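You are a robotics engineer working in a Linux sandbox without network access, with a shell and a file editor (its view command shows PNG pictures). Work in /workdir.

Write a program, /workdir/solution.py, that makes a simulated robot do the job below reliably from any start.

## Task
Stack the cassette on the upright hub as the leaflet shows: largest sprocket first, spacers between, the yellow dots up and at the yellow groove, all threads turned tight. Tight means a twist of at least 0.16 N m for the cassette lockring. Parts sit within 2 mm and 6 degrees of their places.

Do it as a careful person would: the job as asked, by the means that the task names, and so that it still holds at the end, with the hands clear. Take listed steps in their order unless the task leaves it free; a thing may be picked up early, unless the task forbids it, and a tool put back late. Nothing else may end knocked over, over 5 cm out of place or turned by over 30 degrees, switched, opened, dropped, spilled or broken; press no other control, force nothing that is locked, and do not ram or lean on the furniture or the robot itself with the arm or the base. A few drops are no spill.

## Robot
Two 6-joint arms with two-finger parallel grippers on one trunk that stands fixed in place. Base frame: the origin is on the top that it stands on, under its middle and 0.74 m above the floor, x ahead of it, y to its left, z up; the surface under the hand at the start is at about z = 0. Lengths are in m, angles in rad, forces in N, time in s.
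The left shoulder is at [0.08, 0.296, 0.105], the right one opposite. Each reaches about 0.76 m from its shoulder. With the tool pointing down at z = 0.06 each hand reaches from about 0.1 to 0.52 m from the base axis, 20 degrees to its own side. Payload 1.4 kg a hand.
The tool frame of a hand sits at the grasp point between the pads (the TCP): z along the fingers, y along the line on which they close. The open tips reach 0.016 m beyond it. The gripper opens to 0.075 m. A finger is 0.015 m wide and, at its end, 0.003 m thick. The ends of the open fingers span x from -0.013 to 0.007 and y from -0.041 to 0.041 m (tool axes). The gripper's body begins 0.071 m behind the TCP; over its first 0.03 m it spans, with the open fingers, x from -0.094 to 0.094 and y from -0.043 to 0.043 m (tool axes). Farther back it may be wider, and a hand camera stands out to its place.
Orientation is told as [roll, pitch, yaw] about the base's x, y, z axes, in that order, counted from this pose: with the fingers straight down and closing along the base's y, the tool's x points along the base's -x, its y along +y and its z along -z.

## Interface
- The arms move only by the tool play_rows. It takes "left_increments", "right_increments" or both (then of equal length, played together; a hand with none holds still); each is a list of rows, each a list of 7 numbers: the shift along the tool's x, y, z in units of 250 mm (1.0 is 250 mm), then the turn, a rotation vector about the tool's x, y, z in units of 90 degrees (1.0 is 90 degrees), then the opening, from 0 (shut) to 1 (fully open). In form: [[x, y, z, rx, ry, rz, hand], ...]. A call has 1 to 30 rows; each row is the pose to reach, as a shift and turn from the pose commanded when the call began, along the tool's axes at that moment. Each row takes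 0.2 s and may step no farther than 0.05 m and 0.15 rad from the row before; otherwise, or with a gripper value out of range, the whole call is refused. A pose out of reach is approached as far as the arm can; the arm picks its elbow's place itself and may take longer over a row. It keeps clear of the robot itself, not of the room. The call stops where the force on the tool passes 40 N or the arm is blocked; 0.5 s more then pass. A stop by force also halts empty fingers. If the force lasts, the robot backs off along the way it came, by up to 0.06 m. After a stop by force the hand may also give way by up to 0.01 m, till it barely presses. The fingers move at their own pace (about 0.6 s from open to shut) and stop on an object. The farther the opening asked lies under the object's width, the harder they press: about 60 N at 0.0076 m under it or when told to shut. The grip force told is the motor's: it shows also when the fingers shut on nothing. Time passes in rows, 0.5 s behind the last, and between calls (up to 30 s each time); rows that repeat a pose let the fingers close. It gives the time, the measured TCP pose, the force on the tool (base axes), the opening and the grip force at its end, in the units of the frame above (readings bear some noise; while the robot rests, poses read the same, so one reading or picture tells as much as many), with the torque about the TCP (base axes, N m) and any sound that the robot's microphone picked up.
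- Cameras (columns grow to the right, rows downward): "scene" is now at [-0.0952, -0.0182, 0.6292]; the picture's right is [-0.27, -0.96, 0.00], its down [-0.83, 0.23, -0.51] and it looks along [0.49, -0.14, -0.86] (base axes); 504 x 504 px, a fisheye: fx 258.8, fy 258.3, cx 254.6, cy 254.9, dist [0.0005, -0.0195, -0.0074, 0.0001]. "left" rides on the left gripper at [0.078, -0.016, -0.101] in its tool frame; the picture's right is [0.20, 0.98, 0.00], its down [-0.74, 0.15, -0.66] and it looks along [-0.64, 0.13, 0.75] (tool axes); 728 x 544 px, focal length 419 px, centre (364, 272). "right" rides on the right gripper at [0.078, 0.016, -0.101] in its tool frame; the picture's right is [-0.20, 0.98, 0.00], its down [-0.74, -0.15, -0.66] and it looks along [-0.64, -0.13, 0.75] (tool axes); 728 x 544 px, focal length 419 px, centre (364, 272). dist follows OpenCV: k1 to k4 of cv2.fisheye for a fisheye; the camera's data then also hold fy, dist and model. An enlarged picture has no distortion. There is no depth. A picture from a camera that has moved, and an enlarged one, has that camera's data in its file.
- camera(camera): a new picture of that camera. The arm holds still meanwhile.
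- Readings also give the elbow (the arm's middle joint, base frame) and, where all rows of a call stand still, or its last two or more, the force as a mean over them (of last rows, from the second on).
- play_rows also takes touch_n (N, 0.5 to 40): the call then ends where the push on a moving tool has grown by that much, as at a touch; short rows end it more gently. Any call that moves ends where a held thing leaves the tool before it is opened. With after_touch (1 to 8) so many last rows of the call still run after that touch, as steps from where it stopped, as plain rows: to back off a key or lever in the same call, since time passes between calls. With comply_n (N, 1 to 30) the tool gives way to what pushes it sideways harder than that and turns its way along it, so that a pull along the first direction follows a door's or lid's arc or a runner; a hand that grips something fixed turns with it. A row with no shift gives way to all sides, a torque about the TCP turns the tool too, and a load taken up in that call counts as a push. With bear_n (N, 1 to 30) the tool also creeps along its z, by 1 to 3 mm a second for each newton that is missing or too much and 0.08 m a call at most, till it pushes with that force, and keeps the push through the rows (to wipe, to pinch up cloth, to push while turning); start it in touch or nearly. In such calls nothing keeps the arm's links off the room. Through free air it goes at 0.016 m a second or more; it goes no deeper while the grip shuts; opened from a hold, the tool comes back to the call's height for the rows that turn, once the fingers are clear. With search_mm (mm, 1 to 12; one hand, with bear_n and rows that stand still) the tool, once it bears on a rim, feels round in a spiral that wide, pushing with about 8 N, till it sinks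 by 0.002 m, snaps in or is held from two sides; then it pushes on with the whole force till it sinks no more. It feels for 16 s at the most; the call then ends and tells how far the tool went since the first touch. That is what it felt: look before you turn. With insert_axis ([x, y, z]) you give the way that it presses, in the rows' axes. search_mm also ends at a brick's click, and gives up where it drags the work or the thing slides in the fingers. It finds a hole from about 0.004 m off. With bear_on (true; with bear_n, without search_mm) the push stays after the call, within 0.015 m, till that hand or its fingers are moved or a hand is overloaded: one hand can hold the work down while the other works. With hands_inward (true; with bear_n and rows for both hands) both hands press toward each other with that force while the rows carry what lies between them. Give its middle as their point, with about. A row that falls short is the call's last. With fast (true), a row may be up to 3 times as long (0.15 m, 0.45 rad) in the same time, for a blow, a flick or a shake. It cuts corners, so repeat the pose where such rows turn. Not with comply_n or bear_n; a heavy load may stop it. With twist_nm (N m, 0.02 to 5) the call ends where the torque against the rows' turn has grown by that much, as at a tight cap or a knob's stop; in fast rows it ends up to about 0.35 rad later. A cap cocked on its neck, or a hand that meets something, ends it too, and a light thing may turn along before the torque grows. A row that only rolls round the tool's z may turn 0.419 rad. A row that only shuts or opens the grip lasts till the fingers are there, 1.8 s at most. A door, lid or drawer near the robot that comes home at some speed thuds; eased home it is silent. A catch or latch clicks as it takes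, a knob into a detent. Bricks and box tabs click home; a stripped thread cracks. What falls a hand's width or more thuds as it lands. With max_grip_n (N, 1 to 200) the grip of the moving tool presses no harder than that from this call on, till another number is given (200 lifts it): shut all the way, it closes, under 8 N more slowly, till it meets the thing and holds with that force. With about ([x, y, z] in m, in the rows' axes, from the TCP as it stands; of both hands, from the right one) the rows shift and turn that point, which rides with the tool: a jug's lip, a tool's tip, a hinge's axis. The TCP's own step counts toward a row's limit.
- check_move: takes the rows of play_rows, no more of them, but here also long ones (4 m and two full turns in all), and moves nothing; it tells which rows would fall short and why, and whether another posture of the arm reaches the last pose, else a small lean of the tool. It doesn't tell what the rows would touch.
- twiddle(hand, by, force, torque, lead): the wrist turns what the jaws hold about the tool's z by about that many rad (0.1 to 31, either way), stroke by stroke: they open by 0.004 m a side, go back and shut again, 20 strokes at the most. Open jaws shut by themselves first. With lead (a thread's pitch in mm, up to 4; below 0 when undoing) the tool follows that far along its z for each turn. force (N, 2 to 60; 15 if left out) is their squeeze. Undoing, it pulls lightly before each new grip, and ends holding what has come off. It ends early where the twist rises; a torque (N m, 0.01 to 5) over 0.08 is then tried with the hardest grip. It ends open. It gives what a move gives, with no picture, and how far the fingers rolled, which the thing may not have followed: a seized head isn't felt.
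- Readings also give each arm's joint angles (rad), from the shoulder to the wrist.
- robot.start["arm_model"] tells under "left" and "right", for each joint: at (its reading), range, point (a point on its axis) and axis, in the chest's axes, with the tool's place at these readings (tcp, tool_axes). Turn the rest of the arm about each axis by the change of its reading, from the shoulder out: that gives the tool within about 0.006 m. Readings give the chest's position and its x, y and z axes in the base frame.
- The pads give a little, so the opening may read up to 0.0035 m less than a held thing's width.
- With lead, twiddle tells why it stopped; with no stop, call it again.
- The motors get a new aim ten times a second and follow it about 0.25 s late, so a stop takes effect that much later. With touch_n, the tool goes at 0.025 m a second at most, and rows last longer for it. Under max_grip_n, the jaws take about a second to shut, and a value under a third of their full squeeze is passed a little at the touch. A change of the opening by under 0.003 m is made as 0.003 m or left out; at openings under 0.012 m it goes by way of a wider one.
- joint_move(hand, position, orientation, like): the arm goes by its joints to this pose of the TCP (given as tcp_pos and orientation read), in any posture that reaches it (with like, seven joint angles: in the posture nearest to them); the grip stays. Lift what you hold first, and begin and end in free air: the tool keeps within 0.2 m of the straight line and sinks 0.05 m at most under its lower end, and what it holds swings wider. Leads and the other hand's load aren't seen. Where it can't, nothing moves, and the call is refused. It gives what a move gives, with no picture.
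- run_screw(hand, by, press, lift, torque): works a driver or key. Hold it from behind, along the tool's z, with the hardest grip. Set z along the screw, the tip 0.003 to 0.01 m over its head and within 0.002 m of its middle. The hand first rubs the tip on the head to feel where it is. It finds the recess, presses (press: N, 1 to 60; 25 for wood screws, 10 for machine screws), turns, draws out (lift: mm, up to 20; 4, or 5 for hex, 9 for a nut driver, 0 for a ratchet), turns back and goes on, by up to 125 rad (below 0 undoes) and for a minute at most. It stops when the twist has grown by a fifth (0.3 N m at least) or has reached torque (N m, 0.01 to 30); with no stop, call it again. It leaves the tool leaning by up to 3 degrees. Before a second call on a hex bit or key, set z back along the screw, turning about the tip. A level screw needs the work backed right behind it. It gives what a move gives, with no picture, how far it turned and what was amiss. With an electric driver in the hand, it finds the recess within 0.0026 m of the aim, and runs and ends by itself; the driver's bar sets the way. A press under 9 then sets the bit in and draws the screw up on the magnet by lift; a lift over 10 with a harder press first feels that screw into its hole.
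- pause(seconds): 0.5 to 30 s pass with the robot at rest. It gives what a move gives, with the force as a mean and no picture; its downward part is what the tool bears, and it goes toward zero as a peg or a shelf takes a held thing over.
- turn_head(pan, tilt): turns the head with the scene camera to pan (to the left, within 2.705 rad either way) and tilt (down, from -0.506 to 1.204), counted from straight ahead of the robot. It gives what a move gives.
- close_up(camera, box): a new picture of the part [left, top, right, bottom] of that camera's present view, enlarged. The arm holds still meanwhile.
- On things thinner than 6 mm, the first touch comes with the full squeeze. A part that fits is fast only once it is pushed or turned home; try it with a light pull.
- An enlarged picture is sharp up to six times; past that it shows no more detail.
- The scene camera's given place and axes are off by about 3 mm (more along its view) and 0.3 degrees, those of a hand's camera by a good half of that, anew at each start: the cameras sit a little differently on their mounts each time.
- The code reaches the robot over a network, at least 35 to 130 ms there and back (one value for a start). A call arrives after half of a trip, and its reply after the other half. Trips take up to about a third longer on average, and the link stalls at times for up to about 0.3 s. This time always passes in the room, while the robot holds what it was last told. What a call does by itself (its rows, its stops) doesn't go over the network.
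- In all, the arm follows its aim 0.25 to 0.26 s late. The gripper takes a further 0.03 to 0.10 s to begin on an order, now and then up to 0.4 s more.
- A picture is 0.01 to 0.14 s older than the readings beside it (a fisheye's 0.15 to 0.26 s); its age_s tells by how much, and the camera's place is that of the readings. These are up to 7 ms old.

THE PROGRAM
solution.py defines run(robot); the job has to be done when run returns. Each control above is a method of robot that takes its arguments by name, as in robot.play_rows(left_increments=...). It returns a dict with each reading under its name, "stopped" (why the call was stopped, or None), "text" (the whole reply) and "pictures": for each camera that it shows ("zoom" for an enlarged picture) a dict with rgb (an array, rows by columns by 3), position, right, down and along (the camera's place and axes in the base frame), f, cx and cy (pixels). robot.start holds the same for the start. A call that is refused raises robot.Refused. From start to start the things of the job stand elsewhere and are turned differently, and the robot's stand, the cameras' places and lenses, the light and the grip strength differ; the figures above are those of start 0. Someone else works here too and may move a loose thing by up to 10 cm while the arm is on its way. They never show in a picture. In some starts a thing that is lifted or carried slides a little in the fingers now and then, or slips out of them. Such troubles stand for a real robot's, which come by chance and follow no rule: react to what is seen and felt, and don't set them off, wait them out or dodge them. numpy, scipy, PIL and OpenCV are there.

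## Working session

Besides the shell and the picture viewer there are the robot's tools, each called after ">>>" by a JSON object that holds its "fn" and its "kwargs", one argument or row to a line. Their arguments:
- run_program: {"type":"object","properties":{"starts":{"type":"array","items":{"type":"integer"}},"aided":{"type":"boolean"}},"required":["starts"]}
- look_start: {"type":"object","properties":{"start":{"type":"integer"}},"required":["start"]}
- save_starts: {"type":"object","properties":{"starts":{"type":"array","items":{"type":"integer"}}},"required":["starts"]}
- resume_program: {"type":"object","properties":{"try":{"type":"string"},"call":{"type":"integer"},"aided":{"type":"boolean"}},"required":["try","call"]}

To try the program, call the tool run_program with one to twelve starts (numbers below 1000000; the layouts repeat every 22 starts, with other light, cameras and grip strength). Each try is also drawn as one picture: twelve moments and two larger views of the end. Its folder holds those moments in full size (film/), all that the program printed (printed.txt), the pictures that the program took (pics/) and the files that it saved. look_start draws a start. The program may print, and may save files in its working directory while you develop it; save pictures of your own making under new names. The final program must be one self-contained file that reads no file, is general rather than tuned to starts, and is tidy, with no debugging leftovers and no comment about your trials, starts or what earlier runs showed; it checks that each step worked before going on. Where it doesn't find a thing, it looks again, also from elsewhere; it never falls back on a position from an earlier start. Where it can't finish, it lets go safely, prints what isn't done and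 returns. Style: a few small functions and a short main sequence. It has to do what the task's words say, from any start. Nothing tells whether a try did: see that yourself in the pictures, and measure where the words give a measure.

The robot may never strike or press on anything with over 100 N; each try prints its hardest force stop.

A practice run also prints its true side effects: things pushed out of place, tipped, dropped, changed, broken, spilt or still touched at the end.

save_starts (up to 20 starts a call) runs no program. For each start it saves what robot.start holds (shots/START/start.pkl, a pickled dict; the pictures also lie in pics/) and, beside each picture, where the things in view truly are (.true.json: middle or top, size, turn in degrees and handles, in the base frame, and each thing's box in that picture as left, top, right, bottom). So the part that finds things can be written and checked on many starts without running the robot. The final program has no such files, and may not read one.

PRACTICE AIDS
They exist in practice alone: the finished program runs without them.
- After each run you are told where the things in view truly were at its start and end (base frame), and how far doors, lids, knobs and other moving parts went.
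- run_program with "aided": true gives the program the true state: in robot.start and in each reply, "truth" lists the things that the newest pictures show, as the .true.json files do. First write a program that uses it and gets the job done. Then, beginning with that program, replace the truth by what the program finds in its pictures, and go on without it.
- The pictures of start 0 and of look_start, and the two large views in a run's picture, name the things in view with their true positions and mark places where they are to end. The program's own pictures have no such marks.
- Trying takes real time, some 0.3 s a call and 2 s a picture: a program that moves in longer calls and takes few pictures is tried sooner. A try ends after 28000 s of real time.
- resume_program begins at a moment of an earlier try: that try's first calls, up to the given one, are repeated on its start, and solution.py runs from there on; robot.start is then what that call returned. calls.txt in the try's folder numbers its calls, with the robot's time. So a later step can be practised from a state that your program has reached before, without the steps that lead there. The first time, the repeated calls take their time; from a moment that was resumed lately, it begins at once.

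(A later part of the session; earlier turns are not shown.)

```bash
cd /workdir; ls; wc -l src/*.py
```

```text
__pycache__
build.py
dev.py
fake.py
lib0.py
lib1.py
lib2.py
lib3.py
lib4.py
main.py
models.py
pics
runs
see.py
sheet.py
shots
solution.py
src
start0
tmp
vis1.py
  153 src/a_geo.py
  205 src/b_arm.py
  136 src/c_see.py
  183 src/d_models.py
   70 src/e_survey.py
   70 src/f_bench.py
  136 src/g_plan.py
  116 src/h_rack.py
  102 src/i_hub.py
 1171 total
```

```bash
cd /workdir; cat src/a_geo.py src/b_arm.py
```

```text
"""Stacks the ten-speed cassette on its hub and turns the lockring tight."""
import itertools

import cv2
import numpy as np
from numpy.linalg import inv, norm
from scipy import ndimage, optimize
from scipy.spatial.transform import Rotation

X, Y, Z = np.eye(3)
RANDOM = np.random.default_rng(0)


class Trouble(Exception):
    """A step did not work."""


# ---------------------------------------------------------------- poses (4 x 4, also in batches)

def pose(place=(0, 0, 0), axes=np.eye(3)):
    place, axes = np.asarray(place, float), np.asarray(axes)
    T = np.zeros(np.broadcast_shapes(place.shape[:-1], axes.shape[:-2]) + (4, 4))
    T[..., :3, :3], T[..., :3, 3], T[..., 3, 3] = axes, place, 1
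    return T


def turn(axis, angle):
    K = np.cross(np.eye(3), axis)
    angle = np.asarray(angle, float)[..., None, None]
    return pose(axes=np.eye(3) + np.sin(angle) * K + (1 - np.cos(angle)) * K @ K)


def twist(v):
    return pose(v[..., :3], Rotation.from_rotvec(v[..., 3:]).as_matrix())


def untwist(T):
    return np.concatenate([T[..., :3, 3], Rotation.from_matrix(T[..., :3, :3]).as_rotvec()], -1)


def moved(T, by):
    return pose(by) @ T


def lifted(T, height):
    return moved(T, np.multiply.outer(height, Z))


def apply(T, points):
    return points @ np.swapaxes(T[..., :3, :3], -1, -2) + T[..., None, :3, 3]


def unit(v):
    return v / (norm(v, axis=-1, keepdims=True) + 1e-12)


def heading(T):
    return np.arctan2(T[1, 0], T[0, 0])


def level(T):
    return pose(T[:3, 3]) @ turn(Z, heading(T))


def wrap(angle):
    return (angle + np.pi) % (2 * np.pi) - np.pi


def grid(*values):
    return [v.ravel() for v in np.meshgrid(*values, indexing="ij")]


def line(start, end, step=0.02, angle=0.1):
    """The poses of a straight move, without its start."""
    v = untwist(inv(start) @ end)
    n = int(max(norm(v[:3]) / step, norm(v[3:]) / angle)) + 1
    return start @ twist(np.outer(np.arange(1, n + 1) / n, v))


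# ---------------------------------------------------------------- kinematics of an arm

DOWN = pose(axes=np.diag([-1.0, 1, -1]))
FLANGE = pose([0.1663, 0, -0.044]) @ turn(Y, np.pi / 2)
UPPER_ARM, FOREARM, BEND = 0.264, np.hypot(0.245, 0.06), np.arctan2(0.06, 0.245)
LOW = np.array([-2.58, -1.536, 0.35, -1.536, -1.536, -2.059])
HIGH = np.array([2.58, 2.059, 3.054, 1.536, 1.536, 2.059])


def links(base, q):
    """The poses of upper arm, forearm, wrist and tool."""
    upper = pose(base) @ turn(Z, q[..., 0]) @ pose([0.02, 0, 0]) @ turn(Y, q[..., 1])
    fore = upper @ pose([0, 0, UPPER_ARM]) @ turn(Y, q[..., 2] - np.pi / 2)
    wrist = fore @ pose([0.245, 0, 0.06]) @ turn(Y, q[..., 3])
    return upper, fore, wrist, wrist @ pose([0.074, 0, 0]) @ turn(Z, q[..., 4]) @ turn(X, q[..., 5]) @ FLANGE


def joints(base, T):
    """The joint angles for a tool pose; out of reach they lie beyond the elbow's range."""
    W = T @ inv(FLANGE)
    x, y, z = np.moveaxis(W[..., :3, 3] - base, -1, 0)
    swing = np.arctan2(y, x)
    M = turn(Z, -swing) @ W
    pitch = np.arctan2(-M[..., 2, 0], M[..., 0, 0])
    out, up = np.hypot(x, y) - 0.02 - 0.074 * np.cos(pitch), z + 0.074 * np.sin(pitch)
    elbow = np.arccos(np.clip((out**2 + up**2 - UPPER_ARM**2 - FOREARM**2) / (2 * UPPER_ARM * FOREARM), -1, 1))
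    shoulder = np.arctan2(out, up) - np.arctan2(FOREARM * np.sin(elbow), UPPER_ARM + FOREARM * np.cos(elbow))
    return np.stack([swing, shoulder, elbow + BEND, pitch - shoulder - elbow - BEND + np.pi / 2,
                     np.arcsin(np.clip(M[..., 1, 0], -1, 1)), np.arctan2(-M[..., 1, 2], M[..., 1, 1])], -1)


class Solid:
    """An obstacle: a box with the given half sizes, rounded about its z by radius."""

    def __init__(self, place, half, radius=0.0):
        self.inverse, self.half, self.radius = inv(place), np.array(half), radius

    def gap(self, balls):
        d = abs(apply(self.inverse, balls[..., :3])) - self.half
        side = np.hypot(np.maximum(d[..., 0], 0), np.maximum(d[..., 1], 0)) - self.radius
        return (np.hypot(np.maximum(side, 0), np.maximum(d[..., 2], 0)) - balls[..., 3]).min(-1)


def post(place, radius, bottom, top):
    return Solid(pose([place[0], place[1], (bottom + top) / 2]), [0, 0, (top - bottom) / 2], radius)


def carried(T, balls):
    centres = apply(T, balls[:, :3])
    return np.concatenate([centres, np.broadcast_to(balls[:, 3:], centres.shape[:-1] + (1,))], -1)


def gap_between(a, b):
    apart = norm(a[..., :, None, :3] - b[..., None, :, :3], axis=-1)
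    return (apart - a[..., :, None, 3] - b[..., None, :, 3]).min((-1, -2))


# Balls (x, y, z, radius) that cover the links.
UPPER_BALLS = np.array([(0, 0, z, 0.042) for z in (0.07, 0.135, 0.2, 0.264)])
FORE_BALLS = np.array([(x, 0, 0.06, 0.038) for x in (0.03, 0.085, 0.14, 0.19, 0.245)])
WRIST_BALLS = np.array([(0.04, 0, 0.02, 0.042), (0.074, 0, 0.065, 0.042)])
HAND_BALLS = np.array([(-0.044, 0, z, 0.032) for z in (-0.125, -0.165)]
                      + [(x, y, -0.083, 0.026) for x in (-0.075, -0.043, -0.011) for y in (-0.026, 0.026)])


def camera_balls(side):
    return np.array([(0.085, -0.016 * side, -0.112, 0.026), (0.035, -0.008 * side, -0.113, 0.016)])


def finger_balls(width):
    """From the roots to the two tips."""
    plate = ((-0.045, -0.05, 0.013), (-0.012, -0.048, 0.014), (-0.028, -0.027, 0.009), (-0.004, -0.024, 0.009),
             (-0.008, -0.005, 0.007), (0.001, 0.009, 0.005))
    return np.array([(x, s * (width / 2 + r / 2), z, r) for x, z, r in plate for s in (1, -1)])


# ---------------------------------------------------------------- an arm

FULL_OPENING = 0.075
ROW_UNITS = np.repeat([0.25, np.pi / 2], 3)
ERROR_SPREAD = np.r_[np.radians([1, 0.4, 0.4, 1, 1, 5]), 0.01, 0.01, 0.01]
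PARKED = {"left": (1.8, -0.3, 1.5, 0.5, 0, 0), "right": (-2.0, 0.2, 1.1, 0.6, 0, 0)}
OUT_OF_SIGHT = (-2.45, 1.0, 0.6, -1.0, 0, 0)


class Arm:
    """Takes and gives true poses: the readings are corrected by joint offsets and a shift of the base."""

    def __init__(self, robot, hand, obstacles):
        self.robot, self.hand, self.obstacles = robot, hand, obstacles
        self.side = 1 if hand == "left" else -1
        self.base = np.array([0.06, 0.3 * self.side, 0.105])
        self.error = np.zeros(9)
        self.reply = robot.start
        self.told = self.reading
        self.opening = min(self.width, FULL_OPENING)
        self.load = np.zeros((0, 4))
        self.other = None
        self.picture = robot.camera(camera=hand)["pictures"][hand]
        view, model = View(self.picture), finger_model(self.width)
        fingers = view.fit(model, view.slide(model, self.reading, 0.005), [0.002, 0.002, 0.002, 0.0001, 0.0001, 0.003])
        off = (inv(self.reading) @ fingers.place)[:3, 3] if fingers.share > 0.5 else np.zeros(3)
        self.mount = pose(-off) @ inv(self.reading) @ camera_pose(self.picture)

    @property
    def reading(self):
        axes = Rotation.from_euler("xyz", self.reply[self.hand + "_orientation"]).as_matrix()
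        return pose(self.reply[self.hand + "_tcp_pos"], axes) @ DOWN

    @property
    def width(self):
        return self.reply[self.hand + "_gripper_width"]

    @property
    def tool(self):
        return self.corrected(self.reading)

    @property
    def aim(self):
        return self.corrected(self.told)

    def forward(self, q):
        return links(self.base + self.error[6:], q + self.error[:6])[-1]

    def inverse(self, T):
        return joints(self.base + self.error[6:], T) - self.error[:6]

    def corrected(self, reading):
        return self.forward(joints(self.base, reading))

    def balls(self, q, width=None):
        """The balls round upper arm, forearm with wrist, camera, hand and fingers."""
        upper, fore, wrist, tool = links(self.base + self.error[6:], q + self.error[:6])
        fingers = finger_balls(max(self.width, self.opening) if width is None else width)
        return (carried(upper, UPPER_BALLS), np.concatenate([carried(fore, FORE_BALLS), carried(wrist, WRIST_BALLS)], -2),
                carried(tool, camera_balls(self.side)), carried(tool, HAND_BALLS), carried(tool, fingers))

    def room(self, q, width=None, near=()):
        """The least distance to anything, with 0.1 rad to a joint's end counting as 0.02 m.

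        The fingers may touch the obstacles that are named in near."""
        q = np.asarray(q)
        play = np.minimum(q - LOW, HIGH - q).min(-1)
        inside = play > 0
        room = np.where(inside, 0.005 + 0.15 * play, -0.01)
        if not inside.any():
            return room
        q = q[inside]
        upper, fore, camera, hand, fingers = self.balls(q, width)
        load = carried(self.forward(q), self.load if not near else self.load[:0])
        grip = np.concatenate([hand, fingers, load], -2)
        bulk = np.concatenate([upper, fore, camera, hand], -2)
        whole = np.concatenate([upper, fore, camera, grip], -2)
        foot, trunk = post(self.base, 0.045, 0, 0.14), post(-Y * 0.3 * self.side + X * 0.06, 0.06, 0, 0.14)
        gaps = [room[inside], foot.gap(camera) + 0.005, foot.gap(grip) - 0.02, gap_between(camera, upper) + 0.012,
                gap_between(grip, upper) - 0.01, post((0, 0), 0.035, 0, 0.2).gap(whole), trunk.gap(whole),
                norm(fore[:, -1, :2] - self.base[:2], axis=-1) - 0.08]
        gaps += [solid.gap(bulk if name in near else whole) for name, solid in self.obstacles()]
        if not near:
            other = np.concatenate(self.other.balls(self.other.inverse(self.other.tool)))
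            gaps.append(gap_between(whole, other) - 0.015)
        room[inside] = np.min(gaps, 0)
        return room

    def rows(self, poses, opening):
        steps = untwist(inv(self.told) @ poses) / ROW_UNITS
        return {self.hand + "_increments": [[*map(float, step), float(opening / FULL_OPENING)] for step in steps]}

    def play(self, poses, opening=None, **options):
        """Moves through the poses; tells whether it got to their end without a stop."""
        self.opening = self.opening if opening is None else opening
        poses = links(self.base, self.inverse(np.array(poses)))[-1]
        for i in range(0, len(poses), 30):
            self.reply = self.robot.play_rows(**self.rows(poses[i:i + 30], self.opening), **options)
            self.told = poses[i:i + 30][-1]
            if self.reply["stopped"] or norm(self.told[:3, 3] - self.reading[:3, 3]) > 0.025:
                self.told = self.reading
                return False
        return True

    def follow(self, poses, opening=None, **options):
        if not self.play(poses, opening, **options):
            raise Trouble(f"the {self.hand} arm was held up")

    def move(self, T, step=0.02, opening=None, rest=0):
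        self.follow([*line(self.aim, T, step)] + [T] * rest, opening)

    def grip(self, opening, **options):
        self.follow([self.aim] * 2, opening, **options)

    def relax(self):
        """Aims at where the tool is, so that it stops pushing."""
        self.follow([self.tool])

    def settle(self, T, tolerance=0.0005):
        """Aims beyond T by what the soft joints fall short of it."""
        for _ in range(5):
            miss = untwist(inv(self.tool) @ T)
            if norm(miss[:3]) < tolerance and norm(miss[3:]) < 0.01:
                return
            if norm(untwist(inv(self.tool) @ self.aim)[:3]) > 0.008:
                raise Trouble(f"the {self.hand} hand touches something")
            self.move(self.aim @ twist(miss), 0.01, rest=1)

    def clear_ways(self, starts, ends, start, goal):
        """Which straight ways in joint space keep their distance; near start and goal less of it will do."""
        clear = np.ones(len(starts), bool)
        for parts in ((0, 0.25, 0.5, 0.75, 1), np.arange(1, 32, 2) / 32, np.arange(1, 64, 2) / 64):
            q = starts[clear, None] + (ends - starts)[clear, None] * np.array(parts)[:, None]
            need = [self.room(end) - 0.003 + 0.06 * norm(q - end, axis=-1) for end in (start, goal)]
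            clear[clear] = (self.room(q) > np.minimum(0.018, np.minimum(*need))).all(-1)
            if not clear.any():
                break
        return clear

    def route(self, start, goal):
        for count, spread in ((0, 0), (25, 0.25), (40, 0.5), (80, 0.5), (120, 0.9)):
            sides = []
            for end in (start, goal):
                vias = end + np.outer(RANDOM.uniform(0, 0.5, count), start + goal - 2 * end)
                vias = np.vstack([end, vias + RANDOM.normal(0, spread, (count, 6)) - [0, spread, 0, 0, 0, 0]])
                sides.append(vias[self.clear_ways(np.tile(end, (count + 1, 1)), vias, start, goal)])
            ways = np.array([(start, a, b, goal) for a in sides[0] for b in sides[1]]).reshape(-1, 4, 6)
            ways = ways[np.argsort(norm(np.diff(ways, axis=1), axis=-1).sum(1))][:600]
            for i in range(0, len(ways), 40):
                for way in ways[i:i + 40][self.clear_ways(ways[i:i + 40, 1], ways[i:i + 40, 2], start, goal)]:
                    return way
        raise Trouble(f"the {self.hand} arm finds no free way")

    def travel(self, T, opening=None):
        """Goes to T round the obstacles."""
        self.opening = self.opening if opening is None else opening
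        way = self.route(self.inverse(self.aim), self.inverse(T))
        poses = []
        for a, b in zip(way, way[1:]):
            if norm(b - a) > 1e-6:
                fine = self.forward(np.linspace(a, b, 101))
                steps = untwist(inv(fine[:-1]) @ fine[1:])
                rows = np.maximum(norm(steps[:, :3], axis=1) / 0.046, norm(steps[:, 3:], axis=1) / 0.14).max() * 100
                poses += [*self.forward(np.linspace(a, b, int(rows) + 2)[1:]), self.forward(b)]
        self.follow(poses or [T])

    def rise(self):
        """Takes the fingers straight up, leaning the hand outward so that the wrist can follow."""
        T, parts = self.aim, np.arange(1, 9) / 8
        across = turn(Z, self.inverse(T)[0])[:3, 1]
        self.follow(pose(T[:3, 3] + np.outer(parts, 0.16 * Z)) @ turn(across, -0.8 * parts) @ pose(axes=T[:3, :3]))

    def park(self, posture=None):
        parked = np.array(posture or PARKED[self.hand])
        if self.inverse(self.aim)[0] * self.side < abs(parked[0]) - 0.2:
            self.travel(self.forward(parked))

    def look(self, point=None, size=None):
        """A picture from the hand's camera, enlarged to a square of that size round the point."""
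        if point is None:
            picture = self.robot.camera(camera=self.hand)["pictures"][self.hand]
        else:
            picture = enlarge(self.robot, self.hand, self.picture, self.tool @ self.mount, point, size)
        axes = self.reading[:3, :3].T @ camera_pose(picture)[:3, :3]
        return View(picture, self.tool @ pose(self.mount[:3, 3], axes))

    def vantage(self, point, toward, distance, near=None):
        """A free tool pose from which the camera sees the point, from about the direction toward."""
        n = 6000
        away = unit(unit(toward) + RANDOM.normal(0, 0.2, (n, 3)))
        far = distance * RANDOM.uniform(0.85, 1.4, n)
        aside = turn(Y, RANDOM.uniform(-0.3, 0.3, n)) @ turn(X, RANDOM.uniform(-0.35, -0.08, n))
        across = unit(np.cross(away, RANDOM.normal(size=(n, 3))))
        cameras = pose(point + away * far[:, None], np.stack([across, np.cross(across, away), -away], -1)) @ aside
        tools = cameras @ inv(self.mount)
        q = self.inverse(tools)
        room = self.room(q)
        near = self.inverse(self.aim) if near is None else self.inverse(near)
        cost = norm(away - unit(toward), axis=1) + 0.5 * far / distance + 0.15 * norm(q - near, axis=1)
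        cost += 40 * np.maximum(0.035 - room, 0)
        if room[cost.argmin()] < 0.015:
            raise Trouble(f"the {self.hand} camera can't get there")
        return tools[cost.argmin()]
```

```bash
cd /workdir; cat src/c_see.py src/d_models.py
```

```text
# ---------------------------------------------------------------- fitting edge models to pictures

TINTS = {"light": [[0.33, 0.34, 0.33]], "dark": [[-0.33, -0.34, -0.33]], "yellow": [[0.5, 0.5, -1]],
         "blue": [[-1, 0, 1]], "red": [[1, -1, 0]], "any": 0.7 * np.eye(3)}


def camera_pose(picture):
    u, _, v = np.linalg.svd(np.c_[picture["right"], picture["down"], picture["along"]])
    return pose(picture["position"], u @ v)


def pixels(picture, points):
    """Where points, given in the camera's axes, show in a picture."""
    xy = points[..., :2] / np.maximum(points[..., 2:], 1e-3)
    if "dist" in picture:
        r = norm(xy, axis=-1, keepdims=True) + 1e-9
        xy = xy / r * np.arctan(r) * np.polyval([*picture["dist"][::-1], 1], np.arctan(r) ** 2)
    focal, centre = np.float32([[picture["f"], picture.get("fy", picture["f"])], [picture["cx"], picture["cy"]]])
    return xy * focal + centre - 0.5


def enlarge(robot, camera, picture, place, point, size):
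    seen = apply(inv(place), np.array([point]))[0]
    shape = np.array(picture["rgb"].shape[1::-1], float)
    half = min(picture["f"] * size / norm(seen) / shape[1], 1) * shape / 2
    middle = np.clip(pixels(picture, seen) + 0.5, half, shape - half)
    box = [float(v) for v in (*(middle - half), *(middle + half))]
    return robot.close_up(camera=camera, box=box)["pictures"]["zoom"]


def sample(image, spots):
    spots = spots.astype(np.float32)
    values = cv2.remap(image, spots[..., 0], spots[..., 1], cv2.INTER_LINEAR, borderMode=cv2.BORDER_REPLICATE)
    return values.reshape(*spots.shape[:2], -1)


class View:
    """A picture and the pose of its camera."""

    def __init__(self, picture, place=None):
        self.picture, self.place = picture, camera_pose(picture) if place is None else place
        self.smooth = cv2.GaussianBlur(picture["rgb"].astype(np.float32), (0, 0), 0.8) / 255
        self.tints = {}

    def tint(self, name):
        if name not in self.tints:
            self.tints[name] = self.smooth @ np.float32(TINTS[name]).T
        return self.tints[name]

    def pixels(self, points):
        return pixels(self.picture, apply(inv(self.place), points))

    def shows(self, spots):
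        return ((spots > 2) & (spots < np.array(self.smooth.shape[1::-1]) - 3)).all(-1)

    def scale(self, T):
        return self.picture["f"] / norm(T[:3, 3] - self.place[:3, 3])

    def at_height(self, T, height):
        """T, shifted along the line of sight to that height."""
        sight = T[:3, 3] - self.place[:3, 3]
        return moved(T, sight * (height - T[2, 3]) / sight[2])

    def outline(self, edges, T):
        """The edge points that count from here, their pixels and their outward normals in the picture."""
        points, along, out = edges((inv(T) @ self.place)[:3, 3])
        spots, ahead, outside = (self.pixels(apply(T, points + 1e-4 * step)) for step in (0, along, out))
        normals = unit(ahead - spots)[:, ::-1] * [-1, 1]
        return points, spots, normals * np.sign(((outside - spots) * normals).sum(1))[:, None]

    def contrast(self, name, spots, across):
        step = sample(self.tint(name), spots - across) - sample(self.tint(name), spots + across)
        return (norm(step, axis=-1) if name == "any" else step[..., 0]) * self.shows(spots)

    def ranked(self, model, T, poses, blur):
        """The poses near T, in the order of how well the model's edges lie on edges in the picture."""
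        score = 0
        for name, edges in model:
            points, _, normals = self.outline(edges, T)
            if len(points):
                spots = pixels(self.picture, apply(np.float32(inv(self.place) @ poses), np.float32(points)))
                score += np.clip(self.contrast(name, spots, normals * max(1.5, blur * self.scale(T))), -0.05, 0.12).sum(1)
        return poses[np.argsort(-score)]

    def slide(self, model, T, reach):
        """Shifts T across the line of sight to where the model matches best."""
        shifts = np.stack(grid(*[np.linspace(-reach, reach, 41)] * 2), -1)
        return self.ranked(model, T, moved(T, shifts[norm(shifts, axis=1) <= reach] @ self.place[:3, :2].T), reach / 20)[0]

    def find(self, mark, model, guess, reach, spread):
        """Finds a mark of the model within reach of the guess, then the pose round it that fits best."""
        T = self.slide(mark, guess, reach)
        pivot = pose(self.outline(mark[0][1], T)[0].mean(0))
        sight = unit((T @ pivot)[:3, 3] - self.place[:3, 3])
        depths = RANDOM.normal(size=2500) / norm(sight @ T[:3, :3] / spread[:3])
        turns = twist(RANDOM.normal(size=(2500, 6)) * np.r_[0.0003, 0.0003, 0.0003, spread[3:]])
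        starts = self.ranked(model, T, moved(T @ pivot, np.outer(depths, sight)) @ turns @ inv(pivot), 0.0007)
        return max((self.fit(model, start, spread, T) for start in starts[:4]), key=lambda fit: fit.share)

    def probe(self, name, edges, T, reach):
        """For each edge point: how far off the picture's edge lies, how that changes with T, a weight and a tolerance."""
        points, spots, normals = self.outline(edges, T)
        if not len(points):
            return np.zeros(0), np.zeros((0, 6)), np.zeros(0), np.zeros(0)
        rates = np.stack([((self.pixels(apply(T, points + 1e-4 * e)) - spots) * normals).sum(1) for e in (X, Y, Z)], 1) * 1e4
        span = int(max(3, reach * self.scale(T)))
        steps = np.arange(-span, span + 1)
        slope = self.contrast(name, spots[:, None] + normals[:, None] * steps[:, None], normals[:, None]) / 2
        best = np.argmax(slope * (1 - 0.5 * (steps / span) ** 2), 1)
        inner = np.clip(best, 1, 2 * span - 1)
        a, b, c = (slope[np.arange(len(best)), inner + i] for i in (-1, 0, 1))
        off = steps[inner] + np.clip((a - c) / (2 * (a - 2 * b + c) - 1e-9), -1, 1)
        weight = ((best == inner) & (b > 0.008)) * np.minimum(b / 0.03, 1)
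        return off, np.c_[rates, np.cross(points, rates)], weight, np.full(len(off), max(1, span / 4))

    def fit(self, model, T, spread, guess=None):
        """The pose near T at which the model fits, within about spread (m and rad, in its own axes) of the guess."""
        guess, prior = T if guess is None else guess, np.diag(1 / np.square(spread))
        for reach in np.repeat((0.002, 0.0012, 0.0007, 0.0004), 2):
            off, rates, weight, tolerance = map(np.concatenate, zip(*[self.probe(*part, T, reach) for part in model]))
            change, pull = np.zeros(6), prior @ untwist(inv(guess) @ T)
            for _ in range(5):
                trust = weight / (1 + ((off - rates @ change) / tolerance) ** 2) ** 2 / tolerance**2
                firmness = rates.T @ (rates * trust[:, None]) + prior
                change = np.linalg.solve(firmness, rates.T @ (trust * off) - pull)
            T = T @ twist(change)
        return Fit(T, np.mean((weight > 0) & (abs(off - rates @ change) < 1)), firmness)


class Fit:
    """A fitted pose, the share of the model's edges that lie on edges in the picture, and the pose's firmness."""

    def __init__(self, place, share, firmness):
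        self.place, self.share, self.firmness = place, share, firmness


# ---------------------------------------------------------------- the things' shapes
# A model lists (tint, edges); edges(eye) gives points, directions and normals that point away from the tint.

TEETH = (36, 32, 28, 24, 21, 18, 16, 14, 12, 11)
PLATE, SPACER = 0.0016, 0.00235
SHOULDER, HUB_HEIGHT = -0.0376, 0.162
SLOT_PITCH, RACK_FLOOR = 0.0383, 0.012
RACK_HALF, BOARD_HALF = (0.13, 0.065), (0.115, 0.175)
# Places on the board, from its middle: x points from the sprockets' row to the spacers.
SPROCKET_PEGS = {14: (-0.071, 0.132, 0.025), 12: (-0.071, 0.042, 0.025), 11: (-0.071, -0.043, 0.025)}
LOCKRING_PEG = (-0.071, -0.128, 0.028)
SPACER_PEGS = [(0.011, 0.108 - 0.072 * i, 0.0272) for i in range(4)] + [(0.081, 0.144 - 0.072 * i, 0.0272) for i in range(5)]


def tip_radius(teeth):
    return 0.00635 / np.sin(np.pi / teeth) + 0.0019


def polar(radius, angle):
    return np.stack([radius * np.cos(angle), radius * np.sin(angle), 0 * angle], -1)


def circle(radius, count, inward=False):
    out = polar(1, np.arange(count) * 2 * np.pi / count)
    return radius * out, -out if inward else out


def polygon(corners):
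    points, along, _ = lines([(a, b, Z) for a, b in zip(corners, np.roll(corners, -1, 0))], 0.0015)(None)
    return points, np.cross(along, Z)


def toothed_rim(teeth):
    tip, corners = tip_radius(teeth), []
    for angle in np.pi / 2 + np.arange(teeth) * 2 * np.pi / teeth:
        corners += [*apply(turn(Z, angle), np.array([(tip, -0.00165, 0), (tip, 0.00165, 0)]))]
        gullet = (tip - 0.0019) * X + polar(0.00395, np.radians(np.linspace(242, 118, 7)))
        corners += [*apply(turn(Z, angle + np.pi / teeth), gullet)]
    return polygon(corners)


def splined_bore():
    angles = np.radians(np.add.outer(40 * np.arange(9), (-4, 4, 16, 24))).ravel()
    return polar(np.tile((0.0165, 0.0165, 0.0176, 0.0176), 9), angles), polar(-1, angles)


def lines(segments, step=0.001):
    rows = []
    for a, b, out in np.array(segments, float).reshape(-1, 3, 3):
        count = max(1, int(norm(b - a) / step))
        rows += [(a + (b - a) * (i + 0.5) / count, unit(b - a), out) for i in range(count)]
    edges = tuple(np.array(rows).reshape(-1, 3, 3).swapaxes(0, 1))
    return lambda eye: edges


def wall(loop, top, bottom, hide=False):
    """The outline of an upright wall along a loop; with hide, only where it faces away from the eye."""
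    points, out = loop

    def edges(eye):
        facing = ((eye - points) * out).sum(1) > 0
        heights = np.where(facing == (eye[2] > top), bottom, top)
        keep = ~(facing & hide)
        return (points + np.outer(heights, Z))[keep], np.cross(Z, out)[keep], out[keep]
    return edges


def plate(loop, half):
    """The edges of a plate's face, and those of its other face where they show."""
    points, out = loop

    def edges(eye):
        facing, face = ((eye - points) * out).sum(1) > 0, np.sign(eye[2]) * half * Z
        normals = np.r_[out, out[facing]]
        return np.r_[points + face, points[facing] - face], np.cross(Z, normals), normals
    return edges


def bevelled(loop, height, bevel):
    points, out = loop

    def edges(eye):
        beyond = ((eye - points) * out).sum(1) < height - eye[2]
        return points + height * Z - bevel * np.where(beyond[:, None], out, Z), np.cross(Z, out), out
    return edges


def placed(model, T):
    def move(edges):
        def moved_edges(eye):
            points, along, out = edges(apply(inv(T), eye[None])[0])
            return apply(T, points), along @ T[:3, :3].T, out @ T[:3, :3].T
        return moved_edges
    return [(name, move(edges)) for name, edges in model]


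def sprocket_model(teeth, up=np.zeros(3)):
    """x points to the yellow dot, z out of the dot's face. Standing in the rack, only the side that is up shows."""
    loops = [toothed_rim(teeth)] + [splined_bore()] * (teeth > 11)
    loops = [(points[points @ up > -0.01], out[points @ up > -0.01]) for points, out in loops]
    return [("any", plate(loop, PLATE / 2)) for loop in loops] + dot_model(teeth)


def dot_model(teeth):
    place, size = {11: (0.0187, 0.0015), 12: (0.0193, 0.0017)}.get(teeth, (0.0205, 0.00225))
    top = PLATE / 2 + 0.001 * (teeth == 11)
    return placed([("yellow", wall(circle(size, 16), 0, 0))], pose([place, 0, top]))


def spacer_model():
    return [("blue", wall(circle(0.0205, 90), SPACER / 2, -SPACER / 2)),
            ("blue", wall(circle(0.0178, 70, True), SPACER / 2, -SPACER / 2, True))]


def lockring_model():
    """Its frame lies in the middle of its knurled head."""
    knurl = polygon(polar(np.tile((0.02, 0.0192), 48), np.arange(96) * np.pi / 48))
    return [("red", wall(knurl, 0.002, -0.002)), ("red", wall(circle(0.0115, 60, True), 0.0017, -0.002, True))]


def cap_model():
    """The hub's frame lies in the middle of its top, with x toward the yellow groove."""
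    return [("light", bevelled(circle(0.00955, 60), -0.001, 0.00047)),
            ("light", bevelled(circle(0.00595, 40, True), -0.001, 0.00047))]


def hub_model(bare=0.036):
    """The hub's top and that much of its splines."""
    def flanks(eye):
        out = polar(1, np.arctan2(eye[1], eye[0]) + np.arccos(0.01722 / norm(eye[:2])) * np.array([1, -1]))
        return lines([(0.01722 * u - 0.004 * Z, 0.01722 * u - min(bare, 0.02) * Z, u) for u in out])(eye)

    def rim(eye):
        points, along, out = wall(circle(0.01497, 80, True), 0, 0)(eye)
        far = ((eye - points) * out).sum(1) > 0
        return points[far], along[far], out[far]

    def groove(eye):
        sides = [s for s in (1, -1) if s * eye[1] < 0.4 * norm(eye[:2])]
        return lines([((0.01605, s * 0.00262, -0.001), (0.01605, s * 0.00262, 0.002 - bare), s * Y) for s in sides])(eye)

    return cap_model() + [("light", rim)] + [("yellow", groove), ("any", flanks)] * (bare > 0.008)


def finger_model(width):
    segments = []
    for s in (1, -1):
        y = s * width / 2
        segments += [((0.006, y + s * 0.00276, 0.013), (0.006, y + s * 0.0058, -0.004), s * Y),
                     ((-0.00537, y, 0.0149), (-0.01793, y, 0.001), Z - X), ((0.002, y, 0.01492), (-0.006, y, 0.01492), Z)]
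        segments += [((0.006, y + s * 0.0003, 0.0142), (0.006, y + s * 0.0024, 0.0142), Z)] * 3
    return [("dark", lines(segments, 0.0007))]


class Part:
    """A sprocket, a spacer or the lockring. seat is the height of its middle in the hub's frame once it is stacked."""

    def __init__(self, name, model, radius, seat, teeth=0, peg=None):
        self.name, self.model, self.radius, self.seat, self.teeth = name, model, radius, seat, teeth
        self.mark = dot_model(teeth) if teeth else model
        self.peg = None if peg is None else pose(peg) @ turn(Z, np.pi * (teeth > 0))
        self.rolled = 0.0

    def disc(self, T):
        return Solid(T, [0, 0, PLATE / 2], self.radius)

    def balls(self):
        rings = np.arange(self.radius - 0.007, 0.01, -0.022)
        return np.array([(*point, 0.01) for r in rings for point in circle(r, int(r / 0.0035) + 2)[0]])


def cassette():
    """The parts in the order in which they go on the hub."""
    parts = []
    for i, teeth in enumerate(TEETH):
        bottom = SHOULDER + i * (PLATE + SPACER)
        if i:
            parts.append(Part(f"spacer {i}", spacer_model(), 0.0205, bottom - SPACER / 2, peg=SPACER_PEGS[i - 1]))
        parts.append(Part(f"the {teeth} tooth sprocket", sprocket_model(teeth), tip_radius(teeth), bottom + PLATE / 2,
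                          teeth, SPROCKET_PEGS.get(teeth)))
    return parts + [Part("the lockring", lockring_model(), 0.02, 0.00255, peg=LOCKRING_PEG)]
```

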